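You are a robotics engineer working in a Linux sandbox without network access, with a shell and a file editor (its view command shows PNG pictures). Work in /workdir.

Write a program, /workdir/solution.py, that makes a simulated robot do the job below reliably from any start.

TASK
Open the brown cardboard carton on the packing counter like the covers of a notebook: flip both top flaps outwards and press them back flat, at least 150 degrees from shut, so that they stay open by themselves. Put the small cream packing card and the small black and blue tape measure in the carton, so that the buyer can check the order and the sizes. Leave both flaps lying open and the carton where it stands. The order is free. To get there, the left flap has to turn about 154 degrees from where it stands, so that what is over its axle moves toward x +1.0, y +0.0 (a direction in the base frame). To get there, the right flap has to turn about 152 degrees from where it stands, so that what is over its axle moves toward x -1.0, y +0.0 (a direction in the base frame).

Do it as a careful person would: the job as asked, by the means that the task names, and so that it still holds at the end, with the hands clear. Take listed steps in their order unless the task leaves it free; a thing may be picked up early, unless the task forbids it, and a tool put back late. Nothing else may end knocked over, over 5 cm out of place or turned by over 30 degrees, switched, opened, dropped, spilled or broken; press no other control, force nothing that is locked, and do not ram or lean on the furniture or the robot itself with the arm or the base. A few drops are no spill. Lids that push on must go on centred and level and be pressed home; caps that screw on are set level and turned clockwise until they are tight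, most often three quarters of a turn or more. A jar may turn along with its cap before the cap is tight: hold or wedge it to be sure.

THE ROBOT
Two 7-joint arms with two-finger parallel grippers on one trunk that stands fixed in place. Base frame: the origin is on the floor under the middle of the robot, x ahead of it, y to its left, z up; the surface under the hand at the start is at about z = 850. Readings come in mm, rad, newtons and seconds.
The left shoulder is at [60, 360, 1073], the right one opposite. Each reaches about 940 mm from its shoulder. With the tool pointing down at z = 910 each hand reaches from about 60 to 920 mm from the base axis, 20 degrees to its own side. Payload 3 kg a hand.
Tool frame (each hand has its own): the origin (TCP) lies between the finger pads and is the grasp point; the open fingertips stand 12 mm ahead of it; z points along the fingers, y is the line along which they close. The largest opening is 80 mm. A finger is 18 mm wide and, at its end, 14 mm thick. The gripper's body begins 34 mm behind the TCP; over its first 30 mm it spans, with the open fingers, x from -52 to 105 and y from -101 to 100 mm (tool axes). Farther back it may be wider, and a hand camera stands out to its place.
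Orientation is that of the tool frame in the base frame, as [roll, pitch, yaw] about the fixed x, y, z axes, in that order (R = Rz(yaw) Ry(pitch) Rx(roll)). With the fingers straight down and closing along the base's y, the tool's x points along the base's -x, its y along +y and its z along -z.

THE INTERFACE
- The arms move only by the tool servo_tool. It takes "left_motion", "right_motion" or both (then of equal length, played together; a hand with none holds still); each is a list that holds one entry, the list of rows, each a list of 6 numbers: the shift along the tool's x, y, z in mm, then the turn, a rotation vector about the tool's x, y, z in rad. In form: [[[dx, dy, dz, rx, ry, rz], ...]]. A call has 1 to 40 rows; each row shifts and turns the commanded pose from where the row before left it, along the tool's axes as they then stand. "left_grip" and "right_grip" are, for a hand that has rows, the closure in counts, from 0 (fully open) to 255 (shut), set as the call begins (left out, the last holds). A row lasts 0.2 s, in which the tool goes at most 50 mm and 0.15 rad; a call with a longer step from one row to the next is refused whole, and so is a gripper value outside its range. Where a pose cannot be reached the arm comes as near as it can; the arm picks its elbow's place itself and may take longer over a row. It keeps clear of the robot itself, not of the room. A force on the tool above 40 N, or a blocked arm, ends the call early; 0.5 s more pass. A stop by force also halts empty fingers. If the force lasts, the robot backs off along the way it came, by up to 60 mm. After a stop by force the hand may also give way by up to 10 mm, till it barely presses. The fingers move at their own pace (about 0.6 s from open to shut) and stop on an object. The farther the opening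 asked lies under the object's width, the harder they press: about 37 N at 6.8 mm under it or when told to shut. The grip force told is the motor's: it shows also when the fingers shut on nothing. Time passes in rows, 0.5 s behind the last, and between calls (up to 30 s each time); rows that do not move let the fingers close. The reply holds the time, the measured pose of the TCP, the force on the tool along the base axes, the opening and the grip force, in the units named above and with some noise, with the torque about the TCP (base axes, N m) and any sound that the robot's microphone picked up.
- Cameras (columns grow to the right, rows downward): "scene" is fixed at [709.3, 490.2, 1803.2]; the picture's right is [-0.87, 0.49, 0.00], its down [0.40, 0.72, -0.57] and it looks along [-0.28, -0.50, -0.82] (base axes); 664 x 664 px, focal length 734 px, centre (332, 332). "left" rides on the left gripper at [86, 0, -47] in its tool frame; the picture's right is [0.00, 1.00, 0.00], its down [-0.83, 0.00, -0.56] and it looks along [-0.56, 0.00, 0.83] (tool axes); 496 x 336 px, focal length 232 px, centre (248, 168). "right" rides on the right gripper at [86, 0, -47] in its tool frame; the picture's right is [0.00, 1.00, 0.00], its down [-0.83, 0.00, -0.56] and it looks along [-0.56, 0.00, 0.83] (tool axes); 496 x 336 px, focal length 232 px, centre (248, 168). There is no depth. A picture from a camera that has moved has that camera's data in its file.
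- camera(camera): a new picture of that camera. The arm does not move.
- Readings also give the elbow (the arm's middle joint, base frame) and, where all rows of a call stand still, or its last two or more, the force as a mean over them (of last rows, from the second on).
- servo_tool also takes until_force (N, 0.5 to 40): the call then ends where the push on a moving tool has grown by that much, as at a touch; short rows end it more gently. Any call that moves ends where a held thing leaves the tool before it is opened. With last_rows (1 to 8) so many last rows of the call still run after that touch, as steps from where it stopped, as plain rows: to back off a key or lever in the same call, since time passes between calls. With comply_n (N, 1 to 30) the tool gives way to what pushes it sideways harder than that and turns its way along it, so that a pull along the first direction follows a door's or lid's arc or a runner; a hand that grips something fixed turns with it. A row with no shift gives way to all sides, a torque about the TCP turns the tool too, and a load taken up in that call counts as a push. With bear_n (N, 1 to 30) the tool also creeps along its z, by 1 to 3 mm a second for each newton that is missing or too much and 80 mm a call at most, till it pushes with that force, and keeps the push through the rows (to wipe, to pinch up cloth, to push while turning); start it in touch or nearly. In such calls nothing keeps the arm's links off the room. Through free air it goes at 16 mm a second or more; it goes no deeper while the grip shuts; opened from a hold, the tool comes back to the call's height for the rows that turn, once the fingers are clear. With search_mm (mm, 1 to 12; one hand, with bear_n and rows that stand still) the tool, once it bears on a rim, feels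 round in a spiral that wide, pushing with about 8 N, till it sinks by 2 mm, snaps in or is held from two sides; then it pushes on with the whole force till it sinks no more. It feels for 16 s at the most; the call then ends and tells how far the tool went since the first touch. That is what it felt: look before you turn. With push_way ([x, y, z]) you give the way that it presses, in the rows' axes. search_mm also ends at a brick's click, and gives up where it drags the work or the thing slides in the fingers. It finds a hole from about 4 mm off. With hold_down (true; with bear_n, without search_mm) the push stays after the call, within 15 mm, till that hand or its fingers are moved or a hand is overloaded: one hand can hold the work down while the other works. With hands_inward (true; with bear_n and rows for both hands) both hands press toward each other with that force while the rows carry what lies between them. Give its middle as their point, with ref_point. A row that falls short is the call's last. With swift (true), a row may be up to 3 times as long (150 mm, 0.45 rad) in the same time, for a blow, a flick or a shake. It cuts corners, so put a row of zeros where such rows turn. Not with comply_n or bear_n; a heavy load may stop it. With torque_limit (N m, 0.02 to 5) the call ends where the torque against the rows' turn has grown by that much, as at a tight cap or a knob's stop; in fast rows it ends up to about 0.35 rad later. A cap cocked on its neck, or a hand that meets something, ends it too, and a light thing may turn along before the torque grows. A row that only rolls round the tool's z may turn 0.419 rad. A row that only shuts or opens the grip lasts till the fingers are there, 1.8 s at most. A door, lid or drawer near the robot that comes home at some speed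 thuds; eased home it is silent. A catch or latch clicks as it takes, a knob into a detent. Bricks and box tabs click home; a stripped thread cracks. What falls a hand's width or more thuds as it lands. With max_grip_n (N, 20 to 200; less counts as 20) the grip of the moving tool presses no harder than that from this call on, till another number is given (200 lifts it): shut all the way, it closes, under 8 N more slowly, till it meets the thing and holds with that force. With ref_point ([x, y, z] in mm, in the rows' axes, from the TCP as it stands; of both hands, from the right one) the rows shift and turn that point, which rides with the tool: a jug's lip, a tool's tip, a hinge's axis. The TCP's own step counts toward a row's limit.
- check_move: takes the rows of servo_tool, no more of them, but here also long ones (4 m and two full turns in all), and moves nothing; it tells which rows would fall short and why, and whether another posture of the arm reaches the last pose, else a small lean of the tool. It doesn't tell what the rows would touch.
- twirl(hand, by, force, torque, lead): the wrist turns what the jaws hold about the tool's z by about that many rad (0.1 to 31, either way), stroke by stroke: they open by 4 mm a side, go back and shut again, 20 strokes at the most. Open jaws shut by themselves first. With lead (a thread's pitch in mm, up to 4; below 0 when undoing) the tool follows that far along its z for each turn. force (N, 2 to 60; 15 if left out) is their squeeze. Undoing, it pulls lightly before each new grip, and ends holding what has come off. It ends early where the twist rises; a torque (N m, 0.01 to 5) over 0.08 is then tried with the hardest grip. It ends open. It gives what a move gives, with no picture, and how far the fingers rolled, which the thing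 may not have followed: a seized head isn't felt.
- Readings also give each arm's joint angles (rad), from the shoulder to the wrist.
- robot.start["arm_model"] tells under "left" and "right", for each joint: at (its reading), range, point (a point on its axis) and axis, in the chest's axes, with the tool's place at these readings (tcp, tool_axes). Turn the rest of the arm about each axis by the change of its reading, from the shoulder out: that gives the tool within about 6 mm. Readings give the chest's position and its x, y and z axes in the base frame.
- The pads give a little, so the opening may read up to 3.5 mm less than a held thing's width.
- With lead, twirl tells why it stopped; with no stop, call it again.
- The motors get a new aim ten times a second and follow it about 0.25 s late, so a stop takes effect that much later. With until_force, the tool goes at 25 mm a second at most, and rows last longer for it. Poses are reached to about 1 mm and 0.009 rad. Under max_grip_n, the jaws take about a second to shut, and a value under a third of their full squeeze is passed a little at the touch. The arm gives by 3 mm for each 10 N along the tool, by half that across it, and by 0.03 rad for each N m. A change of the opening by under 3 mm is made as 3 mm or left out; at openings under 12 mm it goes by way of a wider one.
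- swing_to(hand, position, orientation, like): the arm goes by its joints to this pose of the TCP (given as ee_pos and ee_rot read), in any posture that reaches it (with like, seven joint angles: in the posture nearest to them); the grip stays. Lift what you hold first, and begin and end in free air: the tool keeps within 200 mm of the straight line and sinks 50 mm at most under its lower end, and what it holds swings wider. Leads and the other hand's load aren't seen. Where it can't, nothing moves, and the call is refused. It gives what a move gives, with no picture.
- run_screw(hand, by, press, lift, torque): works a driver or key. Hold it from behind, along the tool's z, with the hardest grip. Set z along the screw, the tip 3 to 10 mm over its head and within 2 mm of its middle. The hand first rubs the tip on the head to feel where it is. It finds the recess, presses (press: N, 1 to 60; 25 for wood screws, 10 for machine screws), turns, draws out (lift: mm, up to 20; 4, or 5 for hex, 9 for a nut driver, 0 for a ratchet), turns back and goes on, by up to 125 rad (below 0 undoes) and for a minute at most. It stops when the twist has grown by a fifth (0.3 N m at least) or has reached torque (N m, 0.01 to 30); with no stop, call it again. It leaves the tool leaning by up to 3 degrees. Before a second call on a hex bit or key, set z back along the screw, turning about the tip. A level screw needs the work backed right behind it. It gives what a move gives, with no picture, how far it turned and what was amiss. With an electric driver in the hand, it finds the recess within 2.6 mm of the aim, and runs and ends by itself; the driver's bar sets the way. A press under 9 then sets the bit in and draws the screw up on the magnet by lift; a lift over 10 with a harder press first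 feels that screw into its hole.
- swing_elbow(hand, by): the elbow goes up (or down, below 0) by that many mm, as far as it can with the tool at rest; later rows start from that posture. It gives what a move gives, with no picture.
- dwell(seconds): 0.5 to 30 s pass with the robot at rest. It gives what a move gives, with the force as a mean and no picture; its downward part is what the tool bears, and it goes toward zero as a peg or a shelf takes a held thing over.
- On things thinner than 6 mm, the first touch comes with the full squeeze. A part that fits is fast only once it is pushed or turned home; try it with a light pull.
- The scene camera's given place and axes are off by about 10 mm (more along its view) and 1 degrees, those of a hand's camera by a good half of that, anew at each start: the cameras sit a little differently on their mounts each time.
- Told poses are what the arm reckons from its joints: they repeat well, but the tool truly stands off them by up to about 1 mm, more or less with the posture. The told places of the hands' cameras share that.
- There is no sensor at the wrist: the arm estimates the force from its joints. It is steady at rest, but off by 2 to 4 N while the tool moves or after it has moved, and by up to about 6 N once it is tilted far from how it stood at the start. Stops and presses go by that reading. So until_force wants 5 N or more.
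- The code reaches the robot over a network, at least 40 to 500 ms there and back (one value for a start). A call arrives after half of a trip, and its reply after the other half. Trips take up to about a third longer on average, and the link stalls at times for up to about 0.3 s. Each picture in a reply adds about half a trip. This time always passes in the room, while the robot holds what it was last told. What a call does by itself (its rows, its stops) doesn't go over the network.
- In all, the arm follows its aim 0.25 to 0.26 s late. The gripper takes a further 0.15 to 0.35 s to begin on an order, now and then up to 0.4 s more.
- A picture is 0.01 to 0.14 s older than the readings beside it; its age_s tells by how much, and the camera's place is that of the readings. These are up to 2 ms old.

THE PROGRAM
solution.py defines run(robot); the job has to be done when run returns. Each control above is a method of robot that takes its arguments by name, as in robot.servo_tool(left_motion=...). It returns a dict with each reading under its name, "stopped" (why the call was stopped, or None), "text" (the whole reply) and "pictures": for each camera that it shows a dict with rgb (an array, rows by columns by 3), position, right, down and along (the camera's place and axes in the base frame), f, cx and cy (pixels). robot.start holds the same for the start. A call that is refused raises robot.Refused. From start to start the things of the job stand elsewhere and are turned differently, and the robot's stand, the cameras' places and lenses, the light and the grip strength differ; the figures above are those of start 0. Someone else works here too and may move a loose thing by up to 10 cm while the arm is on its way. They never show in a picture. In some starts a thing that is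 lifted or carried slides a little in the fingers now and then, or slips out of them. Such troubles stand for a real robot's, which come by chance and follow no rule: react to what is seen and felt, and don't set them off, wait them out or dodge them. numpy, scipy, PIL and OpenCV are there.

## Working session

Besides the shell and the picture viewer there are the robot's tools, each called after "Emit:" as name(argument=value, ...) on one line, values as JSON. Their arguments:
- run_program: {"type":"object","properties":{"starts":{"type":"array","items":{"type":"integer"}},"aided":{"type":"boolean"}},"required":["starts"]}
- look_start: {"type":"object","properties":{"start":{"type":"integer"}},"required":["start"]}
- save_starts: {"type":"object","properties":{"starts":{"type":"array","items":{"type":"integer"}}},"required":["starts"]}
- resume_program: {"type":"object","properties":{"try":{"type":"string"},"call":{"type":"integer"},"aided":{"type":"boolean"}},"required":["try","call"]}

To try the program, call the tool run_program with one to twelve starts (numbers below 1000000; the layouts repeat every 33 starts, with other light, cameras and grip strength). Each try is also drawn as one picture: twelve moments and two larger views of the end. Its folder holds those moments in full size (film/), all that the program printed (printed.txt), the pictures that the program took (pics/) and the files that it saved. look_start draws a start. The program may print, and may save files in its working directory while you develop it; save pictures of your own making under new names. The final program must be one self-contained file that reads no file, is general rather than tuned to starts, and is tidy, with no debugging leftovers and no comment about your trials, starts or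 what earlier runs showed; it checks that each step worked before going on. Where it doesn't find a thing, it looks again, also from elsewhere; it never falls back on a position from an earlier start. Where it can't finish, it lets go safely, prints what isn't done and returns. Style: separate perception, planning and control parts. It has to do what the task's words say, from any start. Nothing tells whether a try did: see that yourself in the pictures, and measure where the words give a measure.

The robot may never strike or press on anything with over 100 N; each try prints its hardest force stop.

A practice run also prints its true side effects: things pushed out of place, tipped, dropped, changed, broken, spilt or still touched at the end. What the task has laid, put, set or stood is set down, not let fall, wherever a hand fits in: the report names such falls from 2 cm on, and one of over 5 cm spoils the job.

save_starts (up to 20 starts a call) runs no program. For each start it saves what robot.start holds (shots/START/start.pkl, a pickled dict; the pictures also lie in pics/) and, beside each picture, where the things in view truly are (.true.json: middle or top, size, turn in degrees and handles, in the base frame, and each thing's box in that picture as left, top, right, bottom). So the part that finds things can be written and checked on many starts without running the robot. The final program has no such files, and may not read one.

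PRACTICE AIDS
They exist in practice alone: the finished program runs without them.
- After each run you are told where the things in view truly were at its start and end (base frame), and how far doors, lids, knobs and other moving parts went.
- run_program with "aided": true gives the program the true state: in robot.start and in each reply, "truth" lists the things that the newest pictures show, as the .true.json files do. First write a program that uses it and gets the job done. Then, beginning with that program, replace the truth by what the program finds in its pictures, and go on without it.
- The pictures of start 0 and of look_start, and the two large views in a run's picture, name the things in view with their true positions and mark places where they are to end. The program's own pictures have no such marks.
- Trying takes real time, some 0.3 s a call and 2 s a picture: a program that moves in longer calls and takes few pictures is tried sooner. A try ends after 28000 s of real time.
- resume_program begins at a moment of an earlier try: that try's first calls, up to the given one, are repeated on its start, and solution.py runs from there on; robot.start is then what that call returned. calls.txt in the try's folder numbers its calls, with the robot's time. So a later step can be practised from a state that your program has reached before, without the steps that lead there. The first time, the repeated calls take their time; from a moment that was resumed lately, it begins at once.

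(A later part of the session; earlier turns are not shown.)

```bash
cd /workdir; cat dev/src/00_head.py dev/src/10_view.py
```

```text
"""Open the carton and put the tape measure and the packing card in it.

The order of work is: the flap away from the tape measure, the tape measure, the other flap (which
might have covered it), the card. A flap is hooked with the shut fingers and swung over. The card is
slid part way over the counter's edge, scooped up by its faces and let down on the lower finger.

Units are mm, rad and N, in the robot's base frame unless said otherwise.
"""
import copy
import itertools
from collections import Counter
from dataclasses import dataclass, replace
from typing import NamedTuple

import cv2
import numpy as np
from scipy import ndimage
from scipy.optimize import least_squares
from scipy.spatial import cKDTree
from scipy.spatial.transform import Rotation

deg = np.radians
AHEAD, LEFT, UP = np.eye(3)
HANDS = ("left", "right")

# The counter and the things of the job.
TOP = 850.0
HANDLE_DEPTH, HANDLE_TOP = 40.0, TOP - 48   # the cupboard handles below the counter's edge
HALF_WIDTH, HALF_LENGTH = 118.5, 185.0      # the carton, across and along its hinges
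RIM, HINGE, SHIRTS = TOP + 89, TOP + 91, TOP + 79
SHIRTS_HALF_WIDTH, SHIRTS_HALF_LENGTH = 108.0, 138.0
FLAP_WIDTH, FLAP_HALF_LENGTH, BOARD = 114.0, 183.0, 3.0
FLAP_FLAT = deg(166)                        # where a flap is left
FLAP_OPEN = deg(157)                        # the 150 degrees asked for, and a margin for measuring
CARD_LENGTH, CARD_WIDTH = 127.0, 76.0
TAPE_LENGTH, TAPE_THICKNESS, TAPE_HEIGHT = 72.0, 32.0, 67.0

# The hand, in its tool frame.
SHUT, WIDE = 0.0, 80.0
TIP, FINGER_HALF_WIDTH = 12.0, 9.0
CAMERA_PLACE = np.array([86.0, 0.0, -47.0])
CAMERA_PITCH = deg(34.3)
CAMERA_AXES = np.array([[0.0, -np.cos(CAMERA_PITCH), -np.sin(CAMERA_PITCH)],
                        [1.0, 0.0, 0.0],
                        [0.0, -np.sin(CAMERA_PITCH), np.cos(CAMERA_PITCH)]])
PADS = (np.array([9.0, 0.0, -2.6]) - CAMERA_PLACE) @ CAMERA_AXES    # their middle as the camera sees it, in its axes


class Setback(Exception):
    """A step did not work out; the job takes stock and goes on from what it then sees."""


# ======================================================================================
# Geometry
# ======================================================================================

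def unit(vector):
    return vector / np.linalg.norm(vector, axis=-1, keepdims=True)


def heading(yaw):
    return np.array([np.cos(yaw), np.sin(yaw), 0.0])


def folded(yaw):
    """The same line's direction, within a quarter turn of 0."""
    return (yaw + np.pi / 2) % np.pi - np.pi / 2


def turn(rotation_vector):
    return Rotation.from_rotvec(rotation_vector).as_matrix()


def frame(z, x):
    """The axes whose z is given and whose x is as near to the given one as it can be."""
    z = unit(z)
    x = unit(x - z * (x @ z))
    return np.column_stack([x, np.cross(z, x), z])


def at_height(point, z):
    return np.array([point[0], point[1], z])


def rectangle(middle, half_a, half_b):
    return np.array([middle + i * half_a + j * half_b for i, j in ((-1, -1), (1, -1), (1, 1), (-1, 1))])


def patch(corners, pitch=10.0):
    """A grid of points on a parallelogram."""
    side_a, side_b = corners[1] - corners[0], corners[3] - corners[0]
    a, b = (np.linspace(0, 1, int(np.linalg.norm(side) / pitch) + 2) for side in (side_a, side_b))
    return (corners[0] + a[:, None, None] * side_a + b[None, :, None] * side_b).reshape(-1, 3)


class Pose(NamedTuple):
    position: np.ndarray
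    axes: np.ndarray

    def shifted(self, shift):
        return Pose(self.position + shift, self.axes)

    def carried(self, thing, goal):
        """This pose, moved along with a thing that goes to its goal."""
        rotation = turn((goal.yaw - thing.yaw) * UP)
        return Pose(goal.middle + rotation @ (self.position - thing.middle), rotation @ self.axes)

    def local(self, points):
        return (points - self.position) @ self.axes

    def turn_to(self, other):
        """The rotation vector, in this pose's axes, that leads to the other's axes."""
        return Rotation.from_matrix(self.axes.T @ other.axes).as_rotvec()

    def distance(self, other):
        """A measure in mm of both shift and turn."""
        return np.linalg.norm(other.position - self.position) + 100 * np.linalg.norm(self.turn_to(other))


def in_steps(path, step, angle):
    """The poses that divide a path into steps no longer than these, without its first."""
    poses = []
    for a, b in zip(path, path[1:]):
        shift, twist = b.position - a.position, a.turn_to(b)
        count = int(max(np.linalg.norm(shift) / step, np.linalg.norm(twist) / angle)) + 1
        poses += [Pose(a.position + shift * part, a.axes @ turn(twist * part))
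                  for part in np.arange(1, count + 1) / count]
    return poses


@dataclass(frozen=True)
class Carton:
    """Flap `side` (+1 or -1) has its hinge at side * HALF_WIDTH along `across`."""
    x: float
    y: float
    yaw: float
    plus_angle: float
    minus_angle: float

    @property
    def across(self):
        return heading(self.yaw)

    @property
    def along(self):
        return heading(self.yaw + np.pi / 2)

    def point(self, across, along, z):
        return np.array([self.x, self.y, z]) + across * self.across + along * self.along

    def local(self, points):
        """Coordinates across and along, from the middle."""
        return (points - self.point(0, 0, 0)) @ np.column_stack([self.across, self.along])

    def angle(self, side):
        return self.plus_angle if side > 0 else self.minus_angle

    def with_angle(self, side, angle):
        return replace(self, **{"plus_angle" if side > 0 else "minus_angle": angle})

    def flap(self, side):
        half = FLAP_WIDTH / 2 * (UP * np.sin(self.angle(side)) - side * self.across * np.cos(self.angle(side)))
        return rectangle(self.point(side * HALF_WIDTH, 0, HINGE) + half, half, FLAP_HALF_LENGTH * self.along)

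    def holds(self, thing):
        """Whether a thing lies within the walls, and not on a flap."""
        across, along = self.local(thing.middle)
        return abs(across) < HALF_WIDTH and abs(along) < HALF_LENGTH and self.angle(across) > deg(60)

    def outline(self, z):
        return rectangle(self.point(0, 0, z), HALF_WIDTH * self.across, HALF_LENGTH * self.along)

    def hulls(self):
        return [np.concatenate([self.outline(TOP), self.outline(HINGE)]), self.flap(1), self.flap(-1)]

    def points(self):
        foot, rim = self.outline(TOP), self.outline(RIM)
        faces = [np.array([foot[i - 1], foot[i], rim[i], rim[i - 1]]) for i in range(4)]
        faces += [self.flap(side) + BOARD / 2 * UP for side in (-1, 1)]
        return np.concatenate([patch(face, 12.0) for face in faces])


@dataclass(frozen=True)
class Card:
    """It lies flat at height `level`; `yaw` is the direction of its short sides."""
    x: float
    y: float
    yaw: float
    level: float

    @property
    def middle(self):
        return np.array([self.x, self.y, self.level + 0.5])

    def hull(self):
        return rectangle(self.middle, CARD_WIDTH / 2 * heading(self.yaw), CARD_LENGTH / 2 * heading(self.yaw + np.pi / 2))

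    def gaps(self, points):
        """How far the points are from the card's outline, seen from above; below 0 within it."""
        local = (points - self.middle) @ np.column_stack([heading(self.yaw), heading(self.yaw + np.pi / 2)])
        return np.max(np.abs(local) - np.array([CARD_WIDTH, CARD_LENGTH]) / 2, axis=1)


@dataclass(frozen=True)
class Tape:
    """The D-shaped case stands on its flat base or lies on a side; `yaw` is the direction of its length."""
    x: float
    y: float
    yaw: float
    level: float
    upright: bool

    @property
    def middle(self):
        return np.array([self.x, self.y, self.level + (TAPE_HEIGHT if self.upright else TAPE_THICKNESS) / 2])

    def hull(self):
        arc = [(np.cos(angle), np.sin(angle)) for angle in np.linspace(0, np.pi, 9)]
        profile = np.array(arc + [(-1, -1), (1, -1)]) * [TAPE_LENGTH / 2 - 1, TAPE_HEIGHT / 2]
        sideways = heading(self.yaw + np.pi / 2)
        crown, normal = (UP, sideways) if self.upright else (sideways, UP)
        face = self.middle + profile @ np.array([heading(self.yaw), crown])
        return np.concatenate([face + side * TAPE_THICKNESS / 2 * normal for side in (-1, 1)])


@dataclass
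class Scene:
    """What is known of the room. A thing that is None has to be looked for."""
    edge: float
    wall: float
    carton: Carton
    shoulders: dict
    clutter: np.ndarray = None      # points in the other things that stand on the counter
    marks: np.ndarray = None        # points where the counter is not bare
    card: Card = None
    tape: Tape = None


# ======================================================================================
# Perception
# ======================================================================================

def sample(image, pixels):
    """The image's values at a two-dimensional array of pixels; 0 outside of it."""
    return cv2.remap(image, pixels.astype(np.float32), None, cv2.INTER_LINEAR)


def ramp(value, low, high):
    return np.clip((value - low) / (high - low), 0.0, 1.0).astype(np.float32)


class Lens(NamedTuple):
    """How a hand camera differs from its data: a shift and a turn in its axes, and its colour cast."""
    mount: np.ndarray = np.zeros(6)
    tint: np.ndarray = np.ones(3)


class View:
    """A hand camera's picture, with its colours scaled so that the counter's white is (1, 1, 1)."""

    def __init__(self, picture, hand, opening, lens):
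        self.rgb = cv2.GaussianBlur(np.asarray(picture["rgb"], np.float32), (0, 0), 0.7)
        self.hand, self.opening, self.focal = hand, opening, float(picture["f"])
        self.middle = np.array([picture["cx"], picture["cy"]]) - 0.5
        told_axes = np.column_stack([picture[name] for name in ("right", "down", "along")])
        self.told = Pose(np.array(picture["position"], float), Rotation.from_matrix(told_axes).as_matrix())
        self.clear = self._clear_of_fingers(opening)
        self.pale = self.rgb[(self.rgb.min(2) > np.maximum(0.7 * self.rgb.max(2), 70)) & (self.clear > 0)]
        self.white = np.percentile(self.pale.max(1), 60) if len(self.pale) > 3000 else 220.0
        self.mount(lens.mount)
        self.balance(lens.tint)

    def mount(self, mount):
        self.position = self.told.position + self.told.axes @ mount[:3]
        self.axes = self.told.axes @ turn(mount[3:])

    def balance(self, tint):
        self.colour = (self.rgb / (self.white * tint)).astype(np.float32)

    def _clear_of_fingers(self, opening):
        """1 where the picture shows the room, 0 where it may show the hand's own fingers."""
        clear = np.ones(self.rgb.shape[:2], np.float32)
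        for side in (-1, 1):
            corners = np.array([(x, side * (opening / 2 + y), z) for x in (-16, 16)
                                for y, z in ((-8, 17), (22, 17), (-8, -16), (40, -34), (-2, -34))])
            local = (corners - CAMERA_PLACE) @ CAMERA_AXES
            pixels = self.middle + self.focal * local[:, :2] / local[:, 2:]
            cv2.fillConvexPoly(clear, cv2.convexHull(pixels.astype(np.int32)), 0.0)
        return clear

    def without(self, hulls):
        """The same view, with what these convex bodies cover left out."""
        view = copy.copy(self)
        view.clear = self.clear.copy()
        for hull in hulls:
            pixels = np.clip(self.project(hull), -1e4, 1e4).astype(np.int32)
            cv2.fillConvexPoly(view.clear, cv2.convexHull(pixels), 0.0)
        return view

    def project(self, points):
        local = (points - self.position) @ self.axes
        return self.middle + self.focal * local[..., :2] / np.maximum(local[..., 2:], 1.0)

    def rays(self, pixels):
        flat = (pixels - self.middle) / self.focal
        return np.concatenate([flat, np.ones_like(flat[..., :1])], axis=-1) @ self.axes.T

    def on_level(self, pixels, z):
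        rays = self.rays(pixels)
        return self.position + rays * (z - self.position[2]) / np.minimum(rays[..., 2:], -0.05)

    def pixels_per_mm(self, point):
        return self.focal / np.linalg.norm(point - self.position)


def colour_cast(views):
    pale = np.concatenate([view.pale[view.pale.max(1) > 0.8 * view.white] for view in views])
    pale = pale[pale.max(1) < 250]
    if len(pale) < 1000:
        return np.ones(3)
    tint = np.median(pale / pale.max(1, keepdims=True), axis=0)
    return tint / tint.max()


def shared_features(views):
    """For each pair of views: both, and the pixels at which they show the same features."""
    sift = cv2.SIFT_create(contrastThreshold=0.015)
    features = []
    for view in views:
        keys, descriptors = sift.detectAndCompute(view.rgb.mean(2).astype(np.uint8), view.clear.astype(np.uint8))
        if len(keys) > 1:
            features.append((view, np.array([key.pt for key in keys]) - 0.25, descriptors))
    pairs = []
    for (view_a, pixels_a, marks_a), (view_b, pixels_b, marks_b) in itertools.combinations(features, 2):
        matches = cv2.BFMatcher().knnMatch(marks_a, marks_b, k=2)
        good = np.array([(a.queryIdx, a.trainIdx) for a, b in matches if a.distance < 0.75 * b.distance])
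        if len(good) and np.linalg.norm(view_a.position - view_b.position) > 40:
            pairs.append((view_a, view_b, pixels_a[good[:, 0]], pixels_b[good[:, 1]]))
    return pairs


def find_pads(views):
    """The pixel amid the dark pads of the shut fingers, which stay put while the room changes; or None."""
    brightest = np.max([view.rgb.mean(2) / view.white for view in views], axis=0)
    dark = ndimage.binary_opening((brightest < 0.5) & (views[0].clear == 0), iterations=5)
    expected = views[0].project(views[0].told.position + views[0].told.axes @ PADS)
    pixel = np.array(ndimage.center_of_mass(dark)[::-1]) if dark.any() else None
    return pixel if pixel is not None and np.linalg.norm(pixel - expected) < 40 else None


def calibrate(views):
    """Find both hands' lenses, and apply them to the views.

    The rays of shared features have to meet, and the finger pads have to show where they are.
    """
    pairs = shared_features(views)
    shut = [[view for view in views if view.hand == hand and view.opening < 2] for hand in HANDS]
    pads = [(some[0], pixel) for some in shut if len(some) > 2 and (pixel := find_pads(some)) is not None]
    spread = np.array([5.0] * 3 + [deg(0.5)] * 3)

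    def mounts(scaled):
        return dict(zip(HANDS, scaled.reshape(2, 6) * spread))

    def misses(scaled):
        for view in views:
            view.mount(mounts(scaled)[view.hand])
        result = [0.5 * scaled]
        for view, pixel in pads:
            result.append(np.tile(0.2 * (view.project(view.told.position + view.told.axes @ PADS) - pixel), 40))
        for a, b, pixels_a, pixels_b in pairs:
            rays_a, rays_b, base = a.rays(pixels_a), b.rays(pixels_b), b.position - a.position
            plane_a, plane_b = np.cross(base, rays_a), np.cross(base, rays_b)
            slope = np.hypot(np.linalg.norm(plane_a @ b.axes[:, :2], axis=1),
                             np.linalg.norm(plane_b @ a.axes[:, :2], axis=1))
            result.append(a.focal * np.sum(plane_a * rays_b, axis=1) / slope)
        return np.concatenate(result)

    scaled = np.zeros(12)
    for tolerance in (3.0, 1.0, 0.4):
        scaled = least_squares(misses, scaled, loss="cauchy", f_scale=tolerance).x
    lenses = {hand: Lens(mount, colour_cast([view for view in views if view.hand == hand]))
              for hand, mount in mounts(scaled).items()}
    for view in views:
        view.mount(lenses[view.hand].mount)
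        view.balance(lenses[view.hand].tint)
    return lenses
```

```bash
cd /workdir; cat dev/src/11_things.py
```

```text
def warmth(view):
    """High on cardboard and on the card; linear in the colours, so that blur does not shift its edges."""
    return view.colour[..., 1] - view.colour[..., 2]


def cardboard(view):
    red, green, blue = np.moveaxis(view.colour, 2, 0)
    return ramp((red - blue) / (red + 0.12), 0.12, 0.5) * ramp((green - blue) / (red + 0.12), 0.02, 0.1)


def cream(view):
    red, green, blue = np.moveaxis(view.colour, 2, 0)
    yellow = ramp((green - blue) / (green + 0.05), 0.015, 0.06) * ramp(blue / (red + 0.01), 0.55, 0.7)
    return cv2.morphologyEx(yellow * ramp(green, 0.35, 0.55), cv2.MORPH_CLOSE, np.ones((5, 5)))


def black_or_blue(view):
    red, _, blue = np.moveaxis(view.colour, 2, 0)
    return ramp(red, 0.7, 0.2) * ramp((red - blue) / (red + 0.12), 0.35, 0.15)


def blueness(view):
    red, _, blue = np.moveaxis(view.colour, 2, 0)
    return ramp((blue - red) / (blue + 0.1), 0.15, 0.35)


def silhouette(view, hull):
    """Points along the outline of a convex body, as weights on its corners, and the outline's normals there."""
    pixels = view.project(hull)
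    ring = cv2.convexHull(pixels.astype(np.float32), returnPoints=False)[:, 0]
    corners, weights, normals = np.eye(len(hull)), [], []
    for i, j in zip(ring, np.roll(ring, -1)):
        count = int(np.sqrt(np.linalg.norm(hull[j] - hull[i])))
        part = (np.arange(count)[:, None] + 0.5) / count
        weights.append((1 - part) * corners[i] + part * corners[j])
        normals.append(np.tile(unit(pixels[j] - pixels[i] + 1e-9)[::-1] * [1, -1], (count, 1)))
    return np.concatenate(weights), np.concatenate(normals)


def across_outline(view, image, points, normals, steps):
    """The image at these steps (in pixels) out from each point of an outline, and which points are in view."""
    lines = view.project(points)[:, None] + normals[:, None] * steps[:, None]
    return sample(image, lines), sample(view.clear, lines).min(1) > 0.99


def stands_out(views, images, hull, margin):
    """By how much the images are higher just inside of a body's outline than just outside."""
    falls = []
    for view, image in zip(views, images):
        weights, normals = silhouette(view, hull)
        steps = np.array([-1, 1]) * max(margin * view.pixels_per_mm(hull.mean(0)), 2.0)
        values, seen = across_outline(view, image, weights @ hull, normals, steps)
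        falls.append((values[:, 0] - values[:, 1])[seen])
    falls = np.concatenate(falls)
    return falls.sum() / (len(falls) + 10)


def edge_offsets(view, image, points, normals, reach):
    """How far out from each point the image falls off, whether it does, and whether the point is in view."""
    reach = np.ceil(max(reach * view.pixels_per_mm(points.mean(0)), 2.0))
    steps = np.arange(-reach - 2, reach + 2.1, 0.5)
    profile, seen = across_outline(view, image, points, normals, steps)
    fall = profile[:, :-8] - profile[:, 8:]
    best = np.argmax(fall * (1 - 0.2 * np.abs(steps[4:-4]) / reach), axis=1)
    window = profile[np.arange(len(points))[:, None], best[:, None] + np.arange(9)]
    drops = np.maximum(window[:, :-1] - window[:, 1:], 0) + 1e-6
    offsets = steps[best] + drops @ (np.arange(8) + 0.5) * 0.5 / drops.sum(1)
    return offsets, seen & (window[:, 0] - window[:, -1] > np.maximum(0.35 * window[:, 0], 0.03)), seen


def fit_outline(views, images, guess, spreads, hulls_of, reaches):
    """Change the fields of `guess` that `spreads` names, till its outline lies on the images' edges.

    Gives the result and the share of its outline in view that lies on an edge.
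    """
    first, spread = np.array([getattr(guess, name) for name in spreads]), np.array(list(spreads.values()))

    def model(scaled):
        return replace(guess, **dict(zip(spreads, first + scaled * spread)))

    def misses(scaled, targets):
        hulls = hulls_of(model(scaled))
        return np.concatenate([scaled] + [np.sum((view.project(weights @ hulls[part]) - pixels) * normals, axis=1)
                                          for view, part, weights, pixels, normals in targets])

    scaled = np.zeros(len(spreads))
    for reach in reaches:
        targets, in_view = [], 0
        for (view, image), (part, hull) in itertools.product(zip(views, images), enumerate(hulls_of(model(scaled)))):
            weights, normals = silhouette(view, hull)
            offsets, found, seen = edge_offsets(view, image, weights @ hull, normals, reach)
            pixels = view.project(weights @ hull) + offsets[:, None] * normals
            targets.append((view, part, weights[found], pixels[found], normals[found]))
            in_view += seen.sum()
        scaled = least_squares(misses, scaled, args=(targets,), loss="cauchy", f_scale=reach / 5).x
    tolerance = max(1.5, 3.0 * max(view.pixels_per_mm(hulls_of(guess)[0].mean(0)) for view in views))
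    return model(scaled), np.sum(np.abs(misses(scaled, targets)[len(spreads):]) < tolerance) / max(in_view, 30)


def level_grid(low, high, pitch, z):
    x, y = np.meshgrid(np.arange(low[0], high[0], pitch), np.arange(low[1], high[1], pitch), indexing="ij")
    return np.stack([x, y, np.full(x.shape, z)], axis=-1)


def blobs(views, images, low, high, z, least_width):
    """The patches that the images agree on at a height, each as x, y, short side, long side, yaw of the short side."""
    pitch = 3.0
    grid = level_grid(low, high, pitch, z)
    total, count = 0.0, 0.0
    for view, image in zip(views, images):
        pixels = view.project(grid)
        seen = sample(view.clear, pixels) > 0.99
        total, count = total + sample(image, pixels) * seen, count + seen
    mask = ndimage.binary_closing(total > 0.55 * np.maximum(count, 1), iterations=3)
    labels, number = ndimage.label(ndimage.binary_opening(mask, iterations=int(least_width / pitch / 2)))
    result = []
    for label in range(1, number + 1):
        (x, y), (a, b), angle = cv2.minAreaRect(grid[labels == label][:, :2].astype(np.float32))
        result.append((x, y, min(a, b), max(a, b), folded(deg(angle) + (np.pi / 2 if a > b else 0))))
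    return result


def best_fit(fits, least_support):
    thing, support = max(fits, key=lambda fit: fit[1], default=(None, 0.0))
    return thing if support > least_support else None


def fit_carton(views, guess):
    images = [warmth(view) for view in views]
    for side in (-1, 1):
        angles = np.append(guess.angle(side), deg(np.arange(0, 171, 5)))
        scores = np.array([stands_out(views, images, guess.with_angle(side, angle).flap(side), 8.0) for angle in angles])
        if scores.max() > max(1.3 * scores[0], 0.08):
            guess = guess.with_angle(side, angles[scores.argmax()])
    spreads = {"x": 30, "y": 30, "yaw": 0.2, "plus_angle": 0.3, "minus_angle": 0.3}
    return fit_outline(views, images, guess, spreads, lambda carton: [carton.flap(1), carton.flap(-1)], (16, 8, 4, 4))


def brown_patches(views):
    patches = blobs(views, [cardboard(view) for view in views], (100, -700), (1150, 800), HINGE + 8, 40)
    return sorted((patch for patch in patches if patch[3] > 250), key=lambda patch: -patch[2] * patch[3])


def find_carton(views, last=None):
    """The carton with its flaps' angles: near where it was last seen, or else wherever it stands."""
    carton = best_fit([fit_carton(views, last)], 0.55) if last else None
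    if carton:
        return carton
    guesses = []
    for x, y, _, _, yaw in brown_patches(views):
        yaw, shifts = (last.yaw, np.arange(-1.5, 1.6, 0.25) * FLAP_WIDTH) if last else (yaw, [0])
        guesses += [Carton(*(np.array([x, y]) + shift * heading(yaw)[:2]), yaw, 0.2, 0.2) for shift in shifts]
    return best_fit([fit_carton(views, guess) for guess in guesses], 0.55)


def fit_card(views, guess):
    images = [cv2.morphologyEx(warmth(view), cv2.MORPH_CLOSE, np.ones((5, 5))) for view in views]
    card, support = fit_outline(views, images, guess, {"x": 30, "y": 30, "yaw": 0.3}, lambda card: [card.hull()], (18, 9, 4, 4))
    return replace(card, yaw=folded(card.yaw)), support


def places(views, scene):
    """Where a loose thing may lie, as views, corners and height: in or on the carton, and on the counter."""
    middle = scene.carton.point(0, 0, 0)[:2]
    around = [view.without(scene.carton.hulls()) for view in views]
    return [(views, middle - 300, middle + 300, SHIRTS), (around, (scene.edge, -900), (scene.wall, 900), TOP)]


def find_card(views, scene, last=None):
    """The card: near where it is expected, or else wherever it lies."""
    card = best_fit([fit_card(views, last)], 0.6) if last else None
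    if card:
        return card
    images, fits = [cream(view) for view in views], []
    for some, low, high, level in places(views, scene):
        for x, y, short, long, yaw in blobs(some, images, low, high, level, 25):
            guess = Card(x, y, yaw, level)
            if 70 < long < 170 and short < 110 and (level == SHIRTS) == scene.carton.holds(guess):
                fits.append(fit_card(some, guess))
    return best_fit(fits, 0.5)


def fit_tape(views, images, guess):
    return fit_outline(views, images, guess, {"x": 30, "y": 30, "yaw": 0.5}, lambda tape: [tape.hull()], (10, 6, 4, 4))


def shows_blue(views, tape):
    points = tape.middle + (tape.hull() - tape.middle) * np.linspace(0.1, 1, 10)[:, None, None]
    return max(sample(blueness(view), view.project(points)).mean() for view in views) > 0.02


def find_tape(views, scene, last=None):
    """The tape measure: near where it is expected, or else wherever it stands or lies."""
    images, fits = [black_or_blue(view) for view in views], []
    solid = [ramp(image, 0.1, 0.7) for image in images]
    for some, low, high, level in places(views, scene):
        if last and abs(last.level - level) < 40:
            tape = best_fit([fit_tape(some, images, last)], 0.7)
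            if tape:
                return tape
        for upright in (True, False):
            for x, y, _, long, _ in blobs(some, solid, low, high, Tape(0, 0, 0, level, upright).middle[2], 15):
                choices = [Tape(x, y, yaw, level, upright) for yaw in deg(np.arange(0, 180 if upright else 360, 20))]
                if 35 < long < 130 and shows_blue(some, choices[0]):
                    scores = [stands_out(some, images, tape.hull(), 5.0) for tape in choices]
                    fits.append(fit_tape(some, images, choices[np.argmax(scores)]))
    return best_fit(fits, 0.55)


def card_in_fingers(view):
    """Whether the card shows, edge on, as a pale line against the dark shirts."""
    rows = slice(int(view.middle[1] - 10), int(view.middle[1] + 50))
    strip = view.colour[rows, int(view.middle[0]) - 25:int(view.middle[0]) + 26, 1]
    line = cv2.morphologyEx(strip, cv2.MORPH_TOPHAT, np.ones((1, 21)))
    return np.median(line.max(1)) > 0.12
```

```bash
cd /workdir; cat dev/src/12_room.py dev/src/20_plan.py
```

```text
def find_counter(views):
    """The x of the counter's front edge and of the wall behind it, or None."""
    pitch = 2.0
    grid = level_grid((150, -650), (1250, 500), pitch, TOP)
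    steps, ridges = [], []
    for view in views:
        pixels = view.project(grid)
        seen = ndimage.minimum_filter1d(sample(view.clear, pixels), 15, axis=0) > 0.99
        level = np.log(sample(view.colour.mean(2), pixels) + 0.1)
        step = ndimage.gaussian_filter1d(level, 1.0, axis=0, order=1)
        ridge = ndimage.gaussian_filter1d(level, 2.0, axis=0, order=2)
        steps.append(np.where(seen, np.clip(step, -0.03, 0.03), np.nan))
        ridges.append(np.where(seen, np.clip(ridge, -0.004, 0.004), np.nan))
    x = grid[:, 0, 0]

    def profile(images):
        stack = np.concatenate(images, axis=1)
        return np.nansum(stack, axis=1) / (np.isfinite(stack).sum(1) + 100)

    front = profile(steps) * (x < 650)
    if front.max() < 0.008:
        return None
    near = np.abs(x - x[front.argmax()]) <= 3 * pitch
    edge = np.average(x[near], weights=np.maximum(front[near] - 0.5 * front.max(), 0))
    return edge, x[np.argmax(profile(ridges) * (x > edge + 400))]


def agreement(views, images, grid):
    """How well the fine detail of the images matches at each point of a level grid."""
    total, own, count = 0.0, 0.0, 0.0
    for view, image in zip(views, images):
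        pixels = view.project(grid)
        seen = cv2.blur(sample(view.clear, pixels), (9, 9)) > 0.99
        detail = sample(image, pixels)
        detail -= cv2.blur(detail, (7, 7))
        detail *= (seen / np.sqrt(cv2.blur((detail ** 2).sum(2), (7, 7)) + 0.02 ** 2))[..., None]
        total, own, count = total + detail, own + (detail ** 2).sum(2), count + seen
    shared = cv2.blur((total ** 2).sum(2) - own, (7, 7)) / np.maximum(count * (count - 1), 1)
    return np.where(count >= 3, shared - 0.6 / np.maximum(count, 1), 0).astype(np.float32)


def find_clutter(views, edge, wall):
    """Points on what stands on the counter: where the views agree, and most see nothing better along their rays."""
    pitch, low = 3.0, np.array([edge + 10, -750])
    floor = np.array([(x, y, TOP) for x in (edge - 250, edge + 4) for y in (-250, 250)])
    views = [view.without([floor + (view.position[1] + y) * LEFT for y in (-450, 0, 450)]) for view in views]
    grids = [level_grid(low, (wall - 20, 800), pitch, z) for z in TOP + np.arange(0, 250, 8.0)]
    images = [np.log(view.colour + 0.15) @ np.array([[0.33, 0.7], [0.33, 0], [0.33, -0.7]], np.float32) for view in views]
    scores = [agreement(views, images, grid) for grid in grids]
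    points = np.concatenate([grid[score > 0.2] for grid, score in zip(grids, scores)])
    values = np.concatenate([score[score > 0.2] for score in scores])
    votes = np.zeros(len(points))
    for view in views:
        rows, columns = view.clear.shape
        pixels = np.mgrid[:columns:2, :rows:2].T
        best = np.max([sample(score, (view.on_level(pixels, grid[0, 0, 2])[..., 1::-1] - low[::-1]) / pitch)
                       for grid, score in zip(grids, scores)], axis=0)
        at = (view.project(points) / 2).T[::-1]
        rival = ndimage.map_coordinates(best * view.clear[::2, ::2], at, order=1)
        votes += (rival > 0) * np.where(values > 0.85 * rival, 1.0, -2.0)
    points = points[(votes > 0) & (points[:, 2] > TOP + 10)]
    return points[cKDTree(points).query_ball_point(points, 14.0, return_length=True) >= 18]


def find_marks(views, edge, wall):
    """Points where most views show detail on the plain counter, as on things too low to count as clutter."""
    grid, count, marked = level_grid((edge + 14, -800), (wall - 20, 800), 3.0, TOP + 2), 0, 0
    for view in views:
        pixels = view.project(grid)
        seen = cv2.blur(sample(view.clear, pixels), (7, 7)) > 0.99
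        slope = ndimage.gaussian_gradient_magnitude(np.log(sample(view.colour.mean(2), pixels) + 0.1), 1.0)
        count, marked = count + seen, marked + (seen & (slope > 0.025))
    return grid[::2, ::2][(marked > 0.65 * np.maximum(count, 2))[::2, ::2]]


def foreign(points, scene):
    """The points that belong to none of the things of the job."""
    other = np.any(np.abs(scene.carton.local(points)) > np.array([HALF_WIDTH, HALF_LENGTH]) + 22, axis=1)
    if scene.tape:
        other &= np.linalg.norm((points - scene.tape.middle)[:, :2], axis=1) > 52
    if scene.card:
        other &= scene.card.gaps(points) > 10
    return points[other]


def columns_under(points):
    tops = {}
    for x, y, z in points:
        cell = (round(x / 12) * 12, round(y / 12) * 12)
        tops[cell] = max(z, tops.get(cell, TOP))
    return np.array([(x, y, z) for (x, y), top in tops.items() for z in np.arange(top, TOP, -25)]).reshape(-1, 3)


# ======================================================================================
# Planning
# ======================================================================================

WRIST_REACH = (205.0, 715.0)    # how near to its shoulder, and how far from it, an arm takes its wrist
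WRIST_BEHIND, WRIST_ASIDE = 210.0, 88.0     # of the TCP and of the tool's axis
OVERHANG = 31.0                 # of the card, over the counter's edge
SCOOP_SKEWS = deg([30, 40, 46, 50, -30, -40, -46])
SCOOP_TILT, LAY_TILT = deg(35), deg(60)
SCOOP_DEPTH, HELD_DEPTH = 12.0, 8.0     # of the TCP beyond the card's edge: aimed at, and once it is gripped
SCOOP_OFFSET = 26.0             # of the TCP from the card's middle, toward the wrist


class Plan(NamedTuple):
    """Legs of poses for one hand. The first leg is the one pose where it waits, clear of everything."""
    hand: str
    legs: list
    opening: float
    cost: float
    room: float
    goal: object = None

    @property
    def start(self):
        return self.legs[0][0]

    @property
    def path(self):
        return [pose for leg in self.legs for pose in leg]


def leaning(way, lean):
    """Tool axes with the camera toward `way` and the fingers pointing down and, by `lean`, that way too."""
    return frame(way * np.sin(lean) - UP * np.cos(lean), way)


def tool_pose(point, axes, tool_point):
    """The pose that puts this point of the tool at that point of the room."""
    return Pose(point - axes @ np.array(tool_point, float), axes)


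def camera_pose(position, target, yaw):
    """The pose from which the hand's camera looks at a spot of the counter, the picture's top toward `yaw`."""
    position = np.array(position, float)
    along = unit(at_height(target, TOP) - position)
    return tool_pose(position, frame(along, np.cross(-heading(yaw), along)) @ CAMERA_AXES.T, CAMERA_PLACE)


def watch_poses(x, y):
    """Where the hands wait, out of each other's way, and see a carton that stands at x, y."""
    return {hand: camera_pose((min(x - 130, 480), y + side * 370, 1340), (x + 30, y + side * 60), deg(180 - side * 55))
            for hand, side in zip(HANDS, (1, -1))}


def first_poses():
    return {"left": camera_pose((400, 170, 1340), (600, 140), np.pi),
            "right": camera_pose((400, -360, 1330), (560, -290), np.pi)}


def survey_poses(x, y, shift):
    """Pairs of poses that show the whole counter round a carton at x, y; `shift` moves the cameras."""
    table = (((530, 110, 120, 150, 155), (530, -430, 40, -370, 210)),
             ((540, 380, 120, 260, 205), (540, -150, 110, -170, 165)),
             ((380, 330, 60, 260, 175), (380, -170, 60, -120, 195)))
    return [{hand: camera_pose(np.array([place_x, y + place_y, 1325]) + shift, (x + aim_x, y + aim_y), deg(yaw))
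             for hand, (place_x, place_y, aim_x, aim_y, yaw) in zip(HANDS, row)} for row in table]


def hand_boxes(opening):
    """The hand as boxes in its tool frame, each as its low and its high corner: the body, and the fingers."""
    body = [((-20, -100, -100), (20, 100, -34)), ((-32, -60, -110), (32, 60, -65)),
            ((-54, -17, -89), (-20, 17, -53)), ((20, -10, -90), (76, 10, -62)), ((76, -15, -85), (113, 15, -45)),
            ((-78, 12, -168), (-12, 78, -102)), ((-45, -45, -160), (45, 45, -100)), ((-55, -55, -310), (55, 55, -160))]
    finger = np.array([((-9, 0, -6), (9, 15, TIP)), ((-9, 3, -14), (9, 21, -6)), ((-11, 8, -34), (11, 26, -14))])
    finger = finger + [0, opening / 2, 0]
    return np.array(body, float), np.concatenate([finger, np.sort(finger * [1, -1, 1], axis=1)])


def obstacles(scene, carton=True, tape=True):
    parts = [scene.clutter]
    if carton:
        parts.append(scene.carton.points())
    if tape and scene.tape:
        parts.append(scene.tape.hull())
    return np.concatenate(parts)


def clearance(scene, points, path, opening, load=None):
    """The least distance along a path, up to 40 mm, of the hand and its load from the points and the furniture."""
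    body, fingers = hand_boxes(opening)
    boxes = np.concatenate([body, fingers] + ([[(load.min(0), load.max(0))]] if load is not None else []))
    corners = np.concatenate([list(itertools.product(*box.T)) for box in body])
    least = 40.0
    for pose in path[:1] + in_steps(path, 25.0, 0.2):
        local = pose.local(points)
        local = local[np.all((local > boxes[:, 0].min(0) - least) & (local < boxes[:, 1].max(0) + least), axis=1)]
        gaps = np.maximum(boxes[:, :1] - local, local - boxes[:, 1:])
        distances = np.linalg.norm(np.maximum(gaps, 0), axis=2) + np.minimum(gaps.max(2), 0)
        x, _, z = (pose.position + corners @ pose.axes.T).T
        counter = np.maximum(scene.edge - x, z - TOP)
        handles = np.maximum(scene.edge - HANDLE_DEPTH - x, z - HANDLE_TOP)
        least = min(distances.min(initial=least), counter.min(), handles.min(), scene.wall - x.max())
        if least < 0:
            break
    return least


def arch(start, goal, least_height, long_way):
    """The way from one pose to another that crosses at this height at least, turning the short or the long way."""
    begin, end = (at_height(pose.position, max(pose.position[2], least_height)) for pose in (start, goal))
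    twist = start.turn_to(goal)
    roll = -np.sign(twist[2]) * 2 * np.pi * long_way * UP
    return [Pose(begin + part * (end - begin), start.axes @ turn(part * twist) @ turn(part * roll))
            for part in np.linspace(0, 1, 5)] + [goal]


def routes(scene, start, goal, opening, load=None):
    """The lowest ways to a pose that clear whatever lies between."""
    if start.distance(goal) < 40:
        yield [goal]
        return
    points = obstacles(scene)
    needed = min(25.0, *(clearance(scene, points, [pose], opening, load) - 2 for pose in (start, goal)))
    for long_way in (False, True):
        for rise in (0, 40, 90, 150, 220, 300):
            route = arch(start, goal, min(start.position[2], goal.position[2]) + rise, long_way)
            if clearance(scene, points, [start] + route, opening, load) >= needed:
                yield route
                break


def wrist_distance(pose, shoulder):
    x, y, z = pose.local(shoulder)
    return np.hypot(z + WRIST_BEHIND, np.hypot(x, y) - WRIST_ASIDE)


def twist_from_rest(pose, shoulder):
    """About how far the last joint stands from the middle of its range, for a tool that points down."""
    x, y, _ = pose.position - shoulder
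    twist = np.arctan2(-pose.axes[1, 0], -pose.axes[0, 0]) - np.arctan2(y, x) - np.pi / 4
    return abs((twist + np.pi) % (2 * np.pi) - np.pi)


def price(scene, plan):
    """A plan's own cost, raised for an arm near the end of its reach and for little room."""
    if plan.room <= 0:
        return np.inf
    reach = [wrist_distance(pose, scene.shoulders[plan.hand]) for pose in plan.path]
    beyond = max(WRIST_REACH[0] - min(reach), max(reach) - WRIST_REACH[1])
    strain = 1.5 * max(0, beyond + 40) + 20 * max(0, beyond)
    return plan.cost + strain + 3 * max(0, 20 - plan.room) + 30 * max(0, 6 - plan.room)


def best_price(scene, plans):
    return min([1000.0] + [price(scene, plan) for plan in plans])


def ranked(scene, plans, hands_at):
    """The plans that leave room for the hand, the most promising first."""
    return sorted((plan for plan in plans if plan.room > 0),
                  key=lambda plan: price(scene, plan) + 0.05 * hands_at[plan.hand].distance(plan.start))


def flap_legs(carton, side, offset):
    """Wait above a flap's free edge, dip beside it, hook under it, swing it over, press it flat, and leave.

    The poses are those of the shut fingertips' leading edge, out from the hinge and up. Once the flap
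    is hooked, that edge keeps to the flap's own circle till the flap is steep enough to slide on it.
    """
    way, angle = side * carton.across, max(carton.angle(side), deg(1))

    def pose(out, up, lean):
        point = carton.point(side * HALF_WIDTH, offset, HINGE + up) + out * way
        return tool_pose(point, leaning(way, deg(lean)), (FINGER_HALF_WIDTH, 0, TIP))

    def polar(radius, bearing):
        return np.array([-radius * np.cos(bearing), radius * np.sin(bearing)])

    if angle < deg(30):
        out, up = polar(FLAP_WIDTH, angle) - [0, BOARD / 2]
        depth = min(9.0, up - (SHIRTS + 8.5 - HINGE))
        dip, hook = (out - 9, up - depth), (out + depth * np.tan(deg(30)) + 2.5, up - depth)
    else:
        dip, hook = polar(FLAP_WIDTH + 8, angle - deg(20)), polar(80, angle - deg(20))
    radius, first = np.hypot(*hook), np.arctan2(hook[1], -hook[0])
    turned = np.array([part for part in (3, 6, 10, 15, 20, 26, *range(35, 170, 12)) if first + deg(part) < deg(153)])
    radii = np.minimum(radius, np.interp(turned, (0, 10, 25, 45, 90), (radius, radius - 0.5, radius - 4, radius - 12, 80)))
    swing = [pose(*polar(r, first + deg(part)), np.interp(part, (0, 30), (30, 45))) for r, part in zip(radii, turned)]
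    flat = pose(75, 29, 45)
    return [[pose(dip[0], dip[1] + 120, 30)], [pose(dip[0], dip[1] + 35, 30)], [pose(*dip, 30)], [pose(*hook, 30)],
            swing, [flat], [flat.shifted(90 * UP)]]


def flap_plans(scene, side):
    points = obstacles(scene, carton=False)
    for offset in (0, -35, 35, -70, 70, -105, 105):
        legs = flap_legs(scene.carton, side, offset)
        room = clearance(scene, points, [pose for leg in legs for pose in leg], SHUT)
        for hand in HANDS:
            yield Plan(hand, legs, SHUT, 0.3 * abs(offset) + 30 * twist_from_rest(legs[0][0], scene.shoulders[hand]), room)


def tape_grasps(scene):
    """Wait above the tape measure, and come down with the fingers on both sides of it."""
    tape, points = scene.tape, obstacles(scene, tape=False)
    if tape.upright:
        grips = [(0, TAPE_THICKNESS, height, 2.0 * (height - 46)) for height in (46, 52, 58, 63)] + [(1, TAPE_LENGTH, 41, 90)]
    else:
        grips = [(0, TAPE_HEIGHT, 17, 0), (1, TAPE_LENGTH, 17, 40)]
    for (quarter, width, height, cost), half, lean in itertools.product(grips, (0, 1), deg([0, 20, -20, 35])):
        axes = leaning(heading(tape.yaw + quarter * np.pi / 2 + half * np.pi), lean)
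        grasp, opening = Pose(at_height(tape.middle, tape.level + height), axes), min(WIDE, width + 22)
        legs = [[grasp.shifted(-75 * axes[:, 2])], [grasp]]
        room = clearance(scene, points, [legs[0][0], grasp], opening)
        for hand in HANDS:
            yield Plan(hand, legs, opening, cost + 60 * abs(lean) + 15 * twist_from_rest(grasp, scene.shoulders[hand]), room)


def hinders_tape(scene, side):
    """By how much it would be harder to take the tape measure with this flap open."""
    opened = replace(scene, carton=scene.carton.with_angle(side, FLAP_FLAT))
    return best_price(opened, tape_grasps(opened)) - best_price(scene, tape_grasps(scene))


def tape_places(scene, pick, tape):
    """Stand the tape measure on the shirts in a corner of the carton, where it does not hinder what is left to do."""
    carton, points, grasp = scene.carton, obstacles(scene), pick.legs[1][0]
    for side, end in itertools.product((-1, 1), (-1, 1)):
        if carton.angle(side) < deg(120):
            continue
        plans = []
        for quarter in range(4):
            depth = (TAPE_THICKNESS if tape.upright else TAPE_HEIGHT, TAPE_LENGTH)[quarter % 2]
            x, y, _ = carton.point(side * 56, end * (SHIRTS_HALF_LENGTH - 18 - depth / 2), 0)
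            goal = replace(tape, x=x, y=y, yaw=carton.yaw + quarter * np.pi / 2, level=SHIRTS)
            down = grasp.carried(tape, goal)
            legs = [[down.shifted(45 * UP)], [down], [down.shifted(-70 * down.axes[:, 2])]]
            cost = 0.2 * grasp.distance(down) + 15 * twist_from_rest(down, scene.shoulders[pick.hand])
            room = clearance(scene, points, [legs[0][0], down], pick.opening)
            plans.append(Plan(pick.hand, legs, pick.opening, cost, room, goal))
        after = replace(scene, tape=plans[1].goal)
        extra = 200 * (scene.card is not None and scene.card.gaps(after.tape.hull()).min() < 10)
        if carton.angle(-side) < FLAP_OPEN:
            extra += best_price(after, flap_plans(after, -side))
        yield from (plan._replace(cost=plan.cost + extra) for plan in plans)


def card_track(scene, goal):
    """The places through which to slide the card to its goal, and the room that it has on that way."""
    card, points = scene.card, np.concatenate([obstacles(scene), scene.marks])
    points = points[(points[:, 2] < TOP + 40) & (card.gaps(points) > 4) & (card.gaps(points) < 400)]

    def room(track):
        return min(replace(b, x=x, y=y).gaps(points).min(initial=30.0) for a, b in zip([card] + track, track)
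                   for x, y in np.linspace((a.x, a.y), (b.x, b.y), 12)[1:])

    halfway = (card.x + goal.x) / 2
    tracks = [[goal], [replace(goal, x=card.x), goal], [replace(goal, x=halfway, y=card.y), goal]]
    return max(((track, room(track)) for track in tracks), key=lambda way: min(way[1], 12))


def card_strokes(scene, goal, hand):
    """Press on the far part of the card with both open fingers, and draw it toward its goal."""
    card, points = scene.card, obstacles(scene)
    goal = replace(goal, yaw=card.yaw + np.clip(goal.yaw - card.yaw, -deg(45), deg(45)))
    if abs(card.yaw) > deg(12):
        goal = replace(goal, x=max(goal.x, scene.edge + 55))
    track, _ = card_track(scene, goal)
    for lean, back in itertools.product(deg([30, 15, 0, -15]), (24, 10)):
        way, edge = heading(card.yaw), (-np.sign(lean) * FINGER_HALF_WIDTH, 0, TIP)
        touch = tool_pose(card.middle + back * way + 4 * UP, leaning(-way, lean), edge)
        slide = [touch.carried(card, place) for place in track]
        legs = [[touch.shifted(100 * UP)], [touch], slide, [slide[-1].shifted(100 * UP)]]
        room = clearance(scene, points, [legs[0][0], touch] + slide, WIDE)
        yield Plan(hand, legs, WIDE, 60 * abs(lean - deg(30)) + 2 * (24 - back), room, goal)


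def card_grip(yaw, skew, tilt):
    """Tool axes for a card that slopes down by `tilt` toward `yaw`; also its directions down the slope and along it."""
    along = heading(yaw + np.pi / 2)
    slope = turn(tilt * along)
    axes = slope @ frame(heading(yaw + skew), heading(yaw + skew + np.sign(skew) * np.pi / 2))
    return axes, slope @ heading(yaw), along


def card_scoops(scene, card, hands=HANDS):
    """Bring the lower finger under the card's overhang, lift it a little, and (once it is gripped) take it away.

    The hand comes from the side where there is no room for it between the counter and the shoulder.
    """
    points, inward = obstacles(scene), heading(card.yaw)
    for skew in SCOOP_SKEWS:
        axes, slope, along = card_grip(card.yaw, skew, SCOOP_TILT)
        aside = -np.sign(skew) * along
        rim = card.middle - CARD_WIDTH / 2 * inward + SCOOP_OFFSET * aside
        touch = Pose(rim + WIDE / 2 * np.cross(slope, along) + SCOOP_DEPTH * slope, axes)
        under, back = touch.shifted(-7 * UP), 15 * aside - 34 * inward
        legs = [[under.shifted(back + 70 * UP + 15 * aside)], [under.shifted(back), under], [touch.shifted(14 * UP)],
                [touch.shifted(30 * UP + 10 * inward), touch.shifted(150 * UP + 70 * inward + 15 * aside)]]
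        room = clearance(scene, points, [pose for leg in legs for pose in leg], WIDE)
        for hand in hands:
            yield Plan(hand, legs, WIDE, 200 * (hand == "left") + 20 * (skew < 0), room, (card, skew))


def card_stations(scene):
    """Places along the counter's edge to which the card can be slid, and from which it can be scooped up."""
    for shift in np.arange(-216, 217, 18):
        goal = Card(scene.edge + CARD_WIDTH / 2 - OVERHANG, scene.card.y + shift, 0.0, TOP)
        _, room = card_track(scene, goal)
        for plan in card_scoops(scene, goal) if room > -15 else ():
            yield plan._replace(cost=plan.cost + 0.2 * abs(shift) + 3 * max(0, 15 - room) + 30 * max(0, 3 - room))


def held_card(skew):
    """Where the card's corners are in the tool frame, once it is scooped up."""
    axes, slope, along = card_grip(0.0, skew, 0.0)
    middle = (CARD_WIDTH / 2 - HELD_DEPTH) * slope + np.sign(skew) * SCOOP_OFFSET * along
    return rectangle(middle, CARD_WIDTH / 2 * slope, CARD_LENGTH / 2 * along) @ axes


def card_places(scene, hand, skew):
    """Stand the card's far edge on the shirts; once the fingers are open, let it down and draw them out."""
    carton, points = scene.carton, obstacles(scene)
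    for yaw, across, along in itertools.product(deg(np.arange(0, 360, 15)), (0, -25, 25), (0, -35, 35, -65, 65)):
        goal = Card(*carton.point(across, along, 0)[:2], carton.yaw + yaw, SHIRTS)
        margin = np.min([SHIRTS_HALF_WIDTH, SHIRTS_HALF_LENGTH] - np.abs(carton.local(goal.hull())))
        apart = np.linalg.norm((patch(goal.hull())[:, None] - scene.tape.hull())[..., :2], axis=2).min() if scene.tape else 40
        if margin < 10 or apart < 20:
            continue
        axes, slope, sideways = card_grip(goal.yaw, skew, LAY_TILT)
        foot = goal.middle + CARD_WIDTH / 2 * heading(goal.yaw) - np.sign(skew) * SCOOP_OFFSET * sideways
        down = Pose(foot - (CARD_WIDTH - HELD_DEPTH) * slope, axes)
        low = down.shifted(-11 * UP - 5 * heading(goal.yaw))
        out = low.shifted(-24 * heading(goal.yaw))
        legs = [[down.shifted(70 * UP)], [down], [low, out], [out.shifted(110 * UP)]]
        room = clearance(scene, points, [legs[0][0], down, low, out, legs[3][0]], WIDE)
        pointing = np.arctan2(axes[1, 2], axes[0, 2])
        cost = 80 * abs(pointing - deg(35 if hand == "right" else -35)) + 2 * max(0, 30 - margin) + 2 * max(0, 40 - apart)
        yield Plan(hand, legs, WIDE, cost, room, replace(goal, yaw=folded(goal.yaw)))
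```

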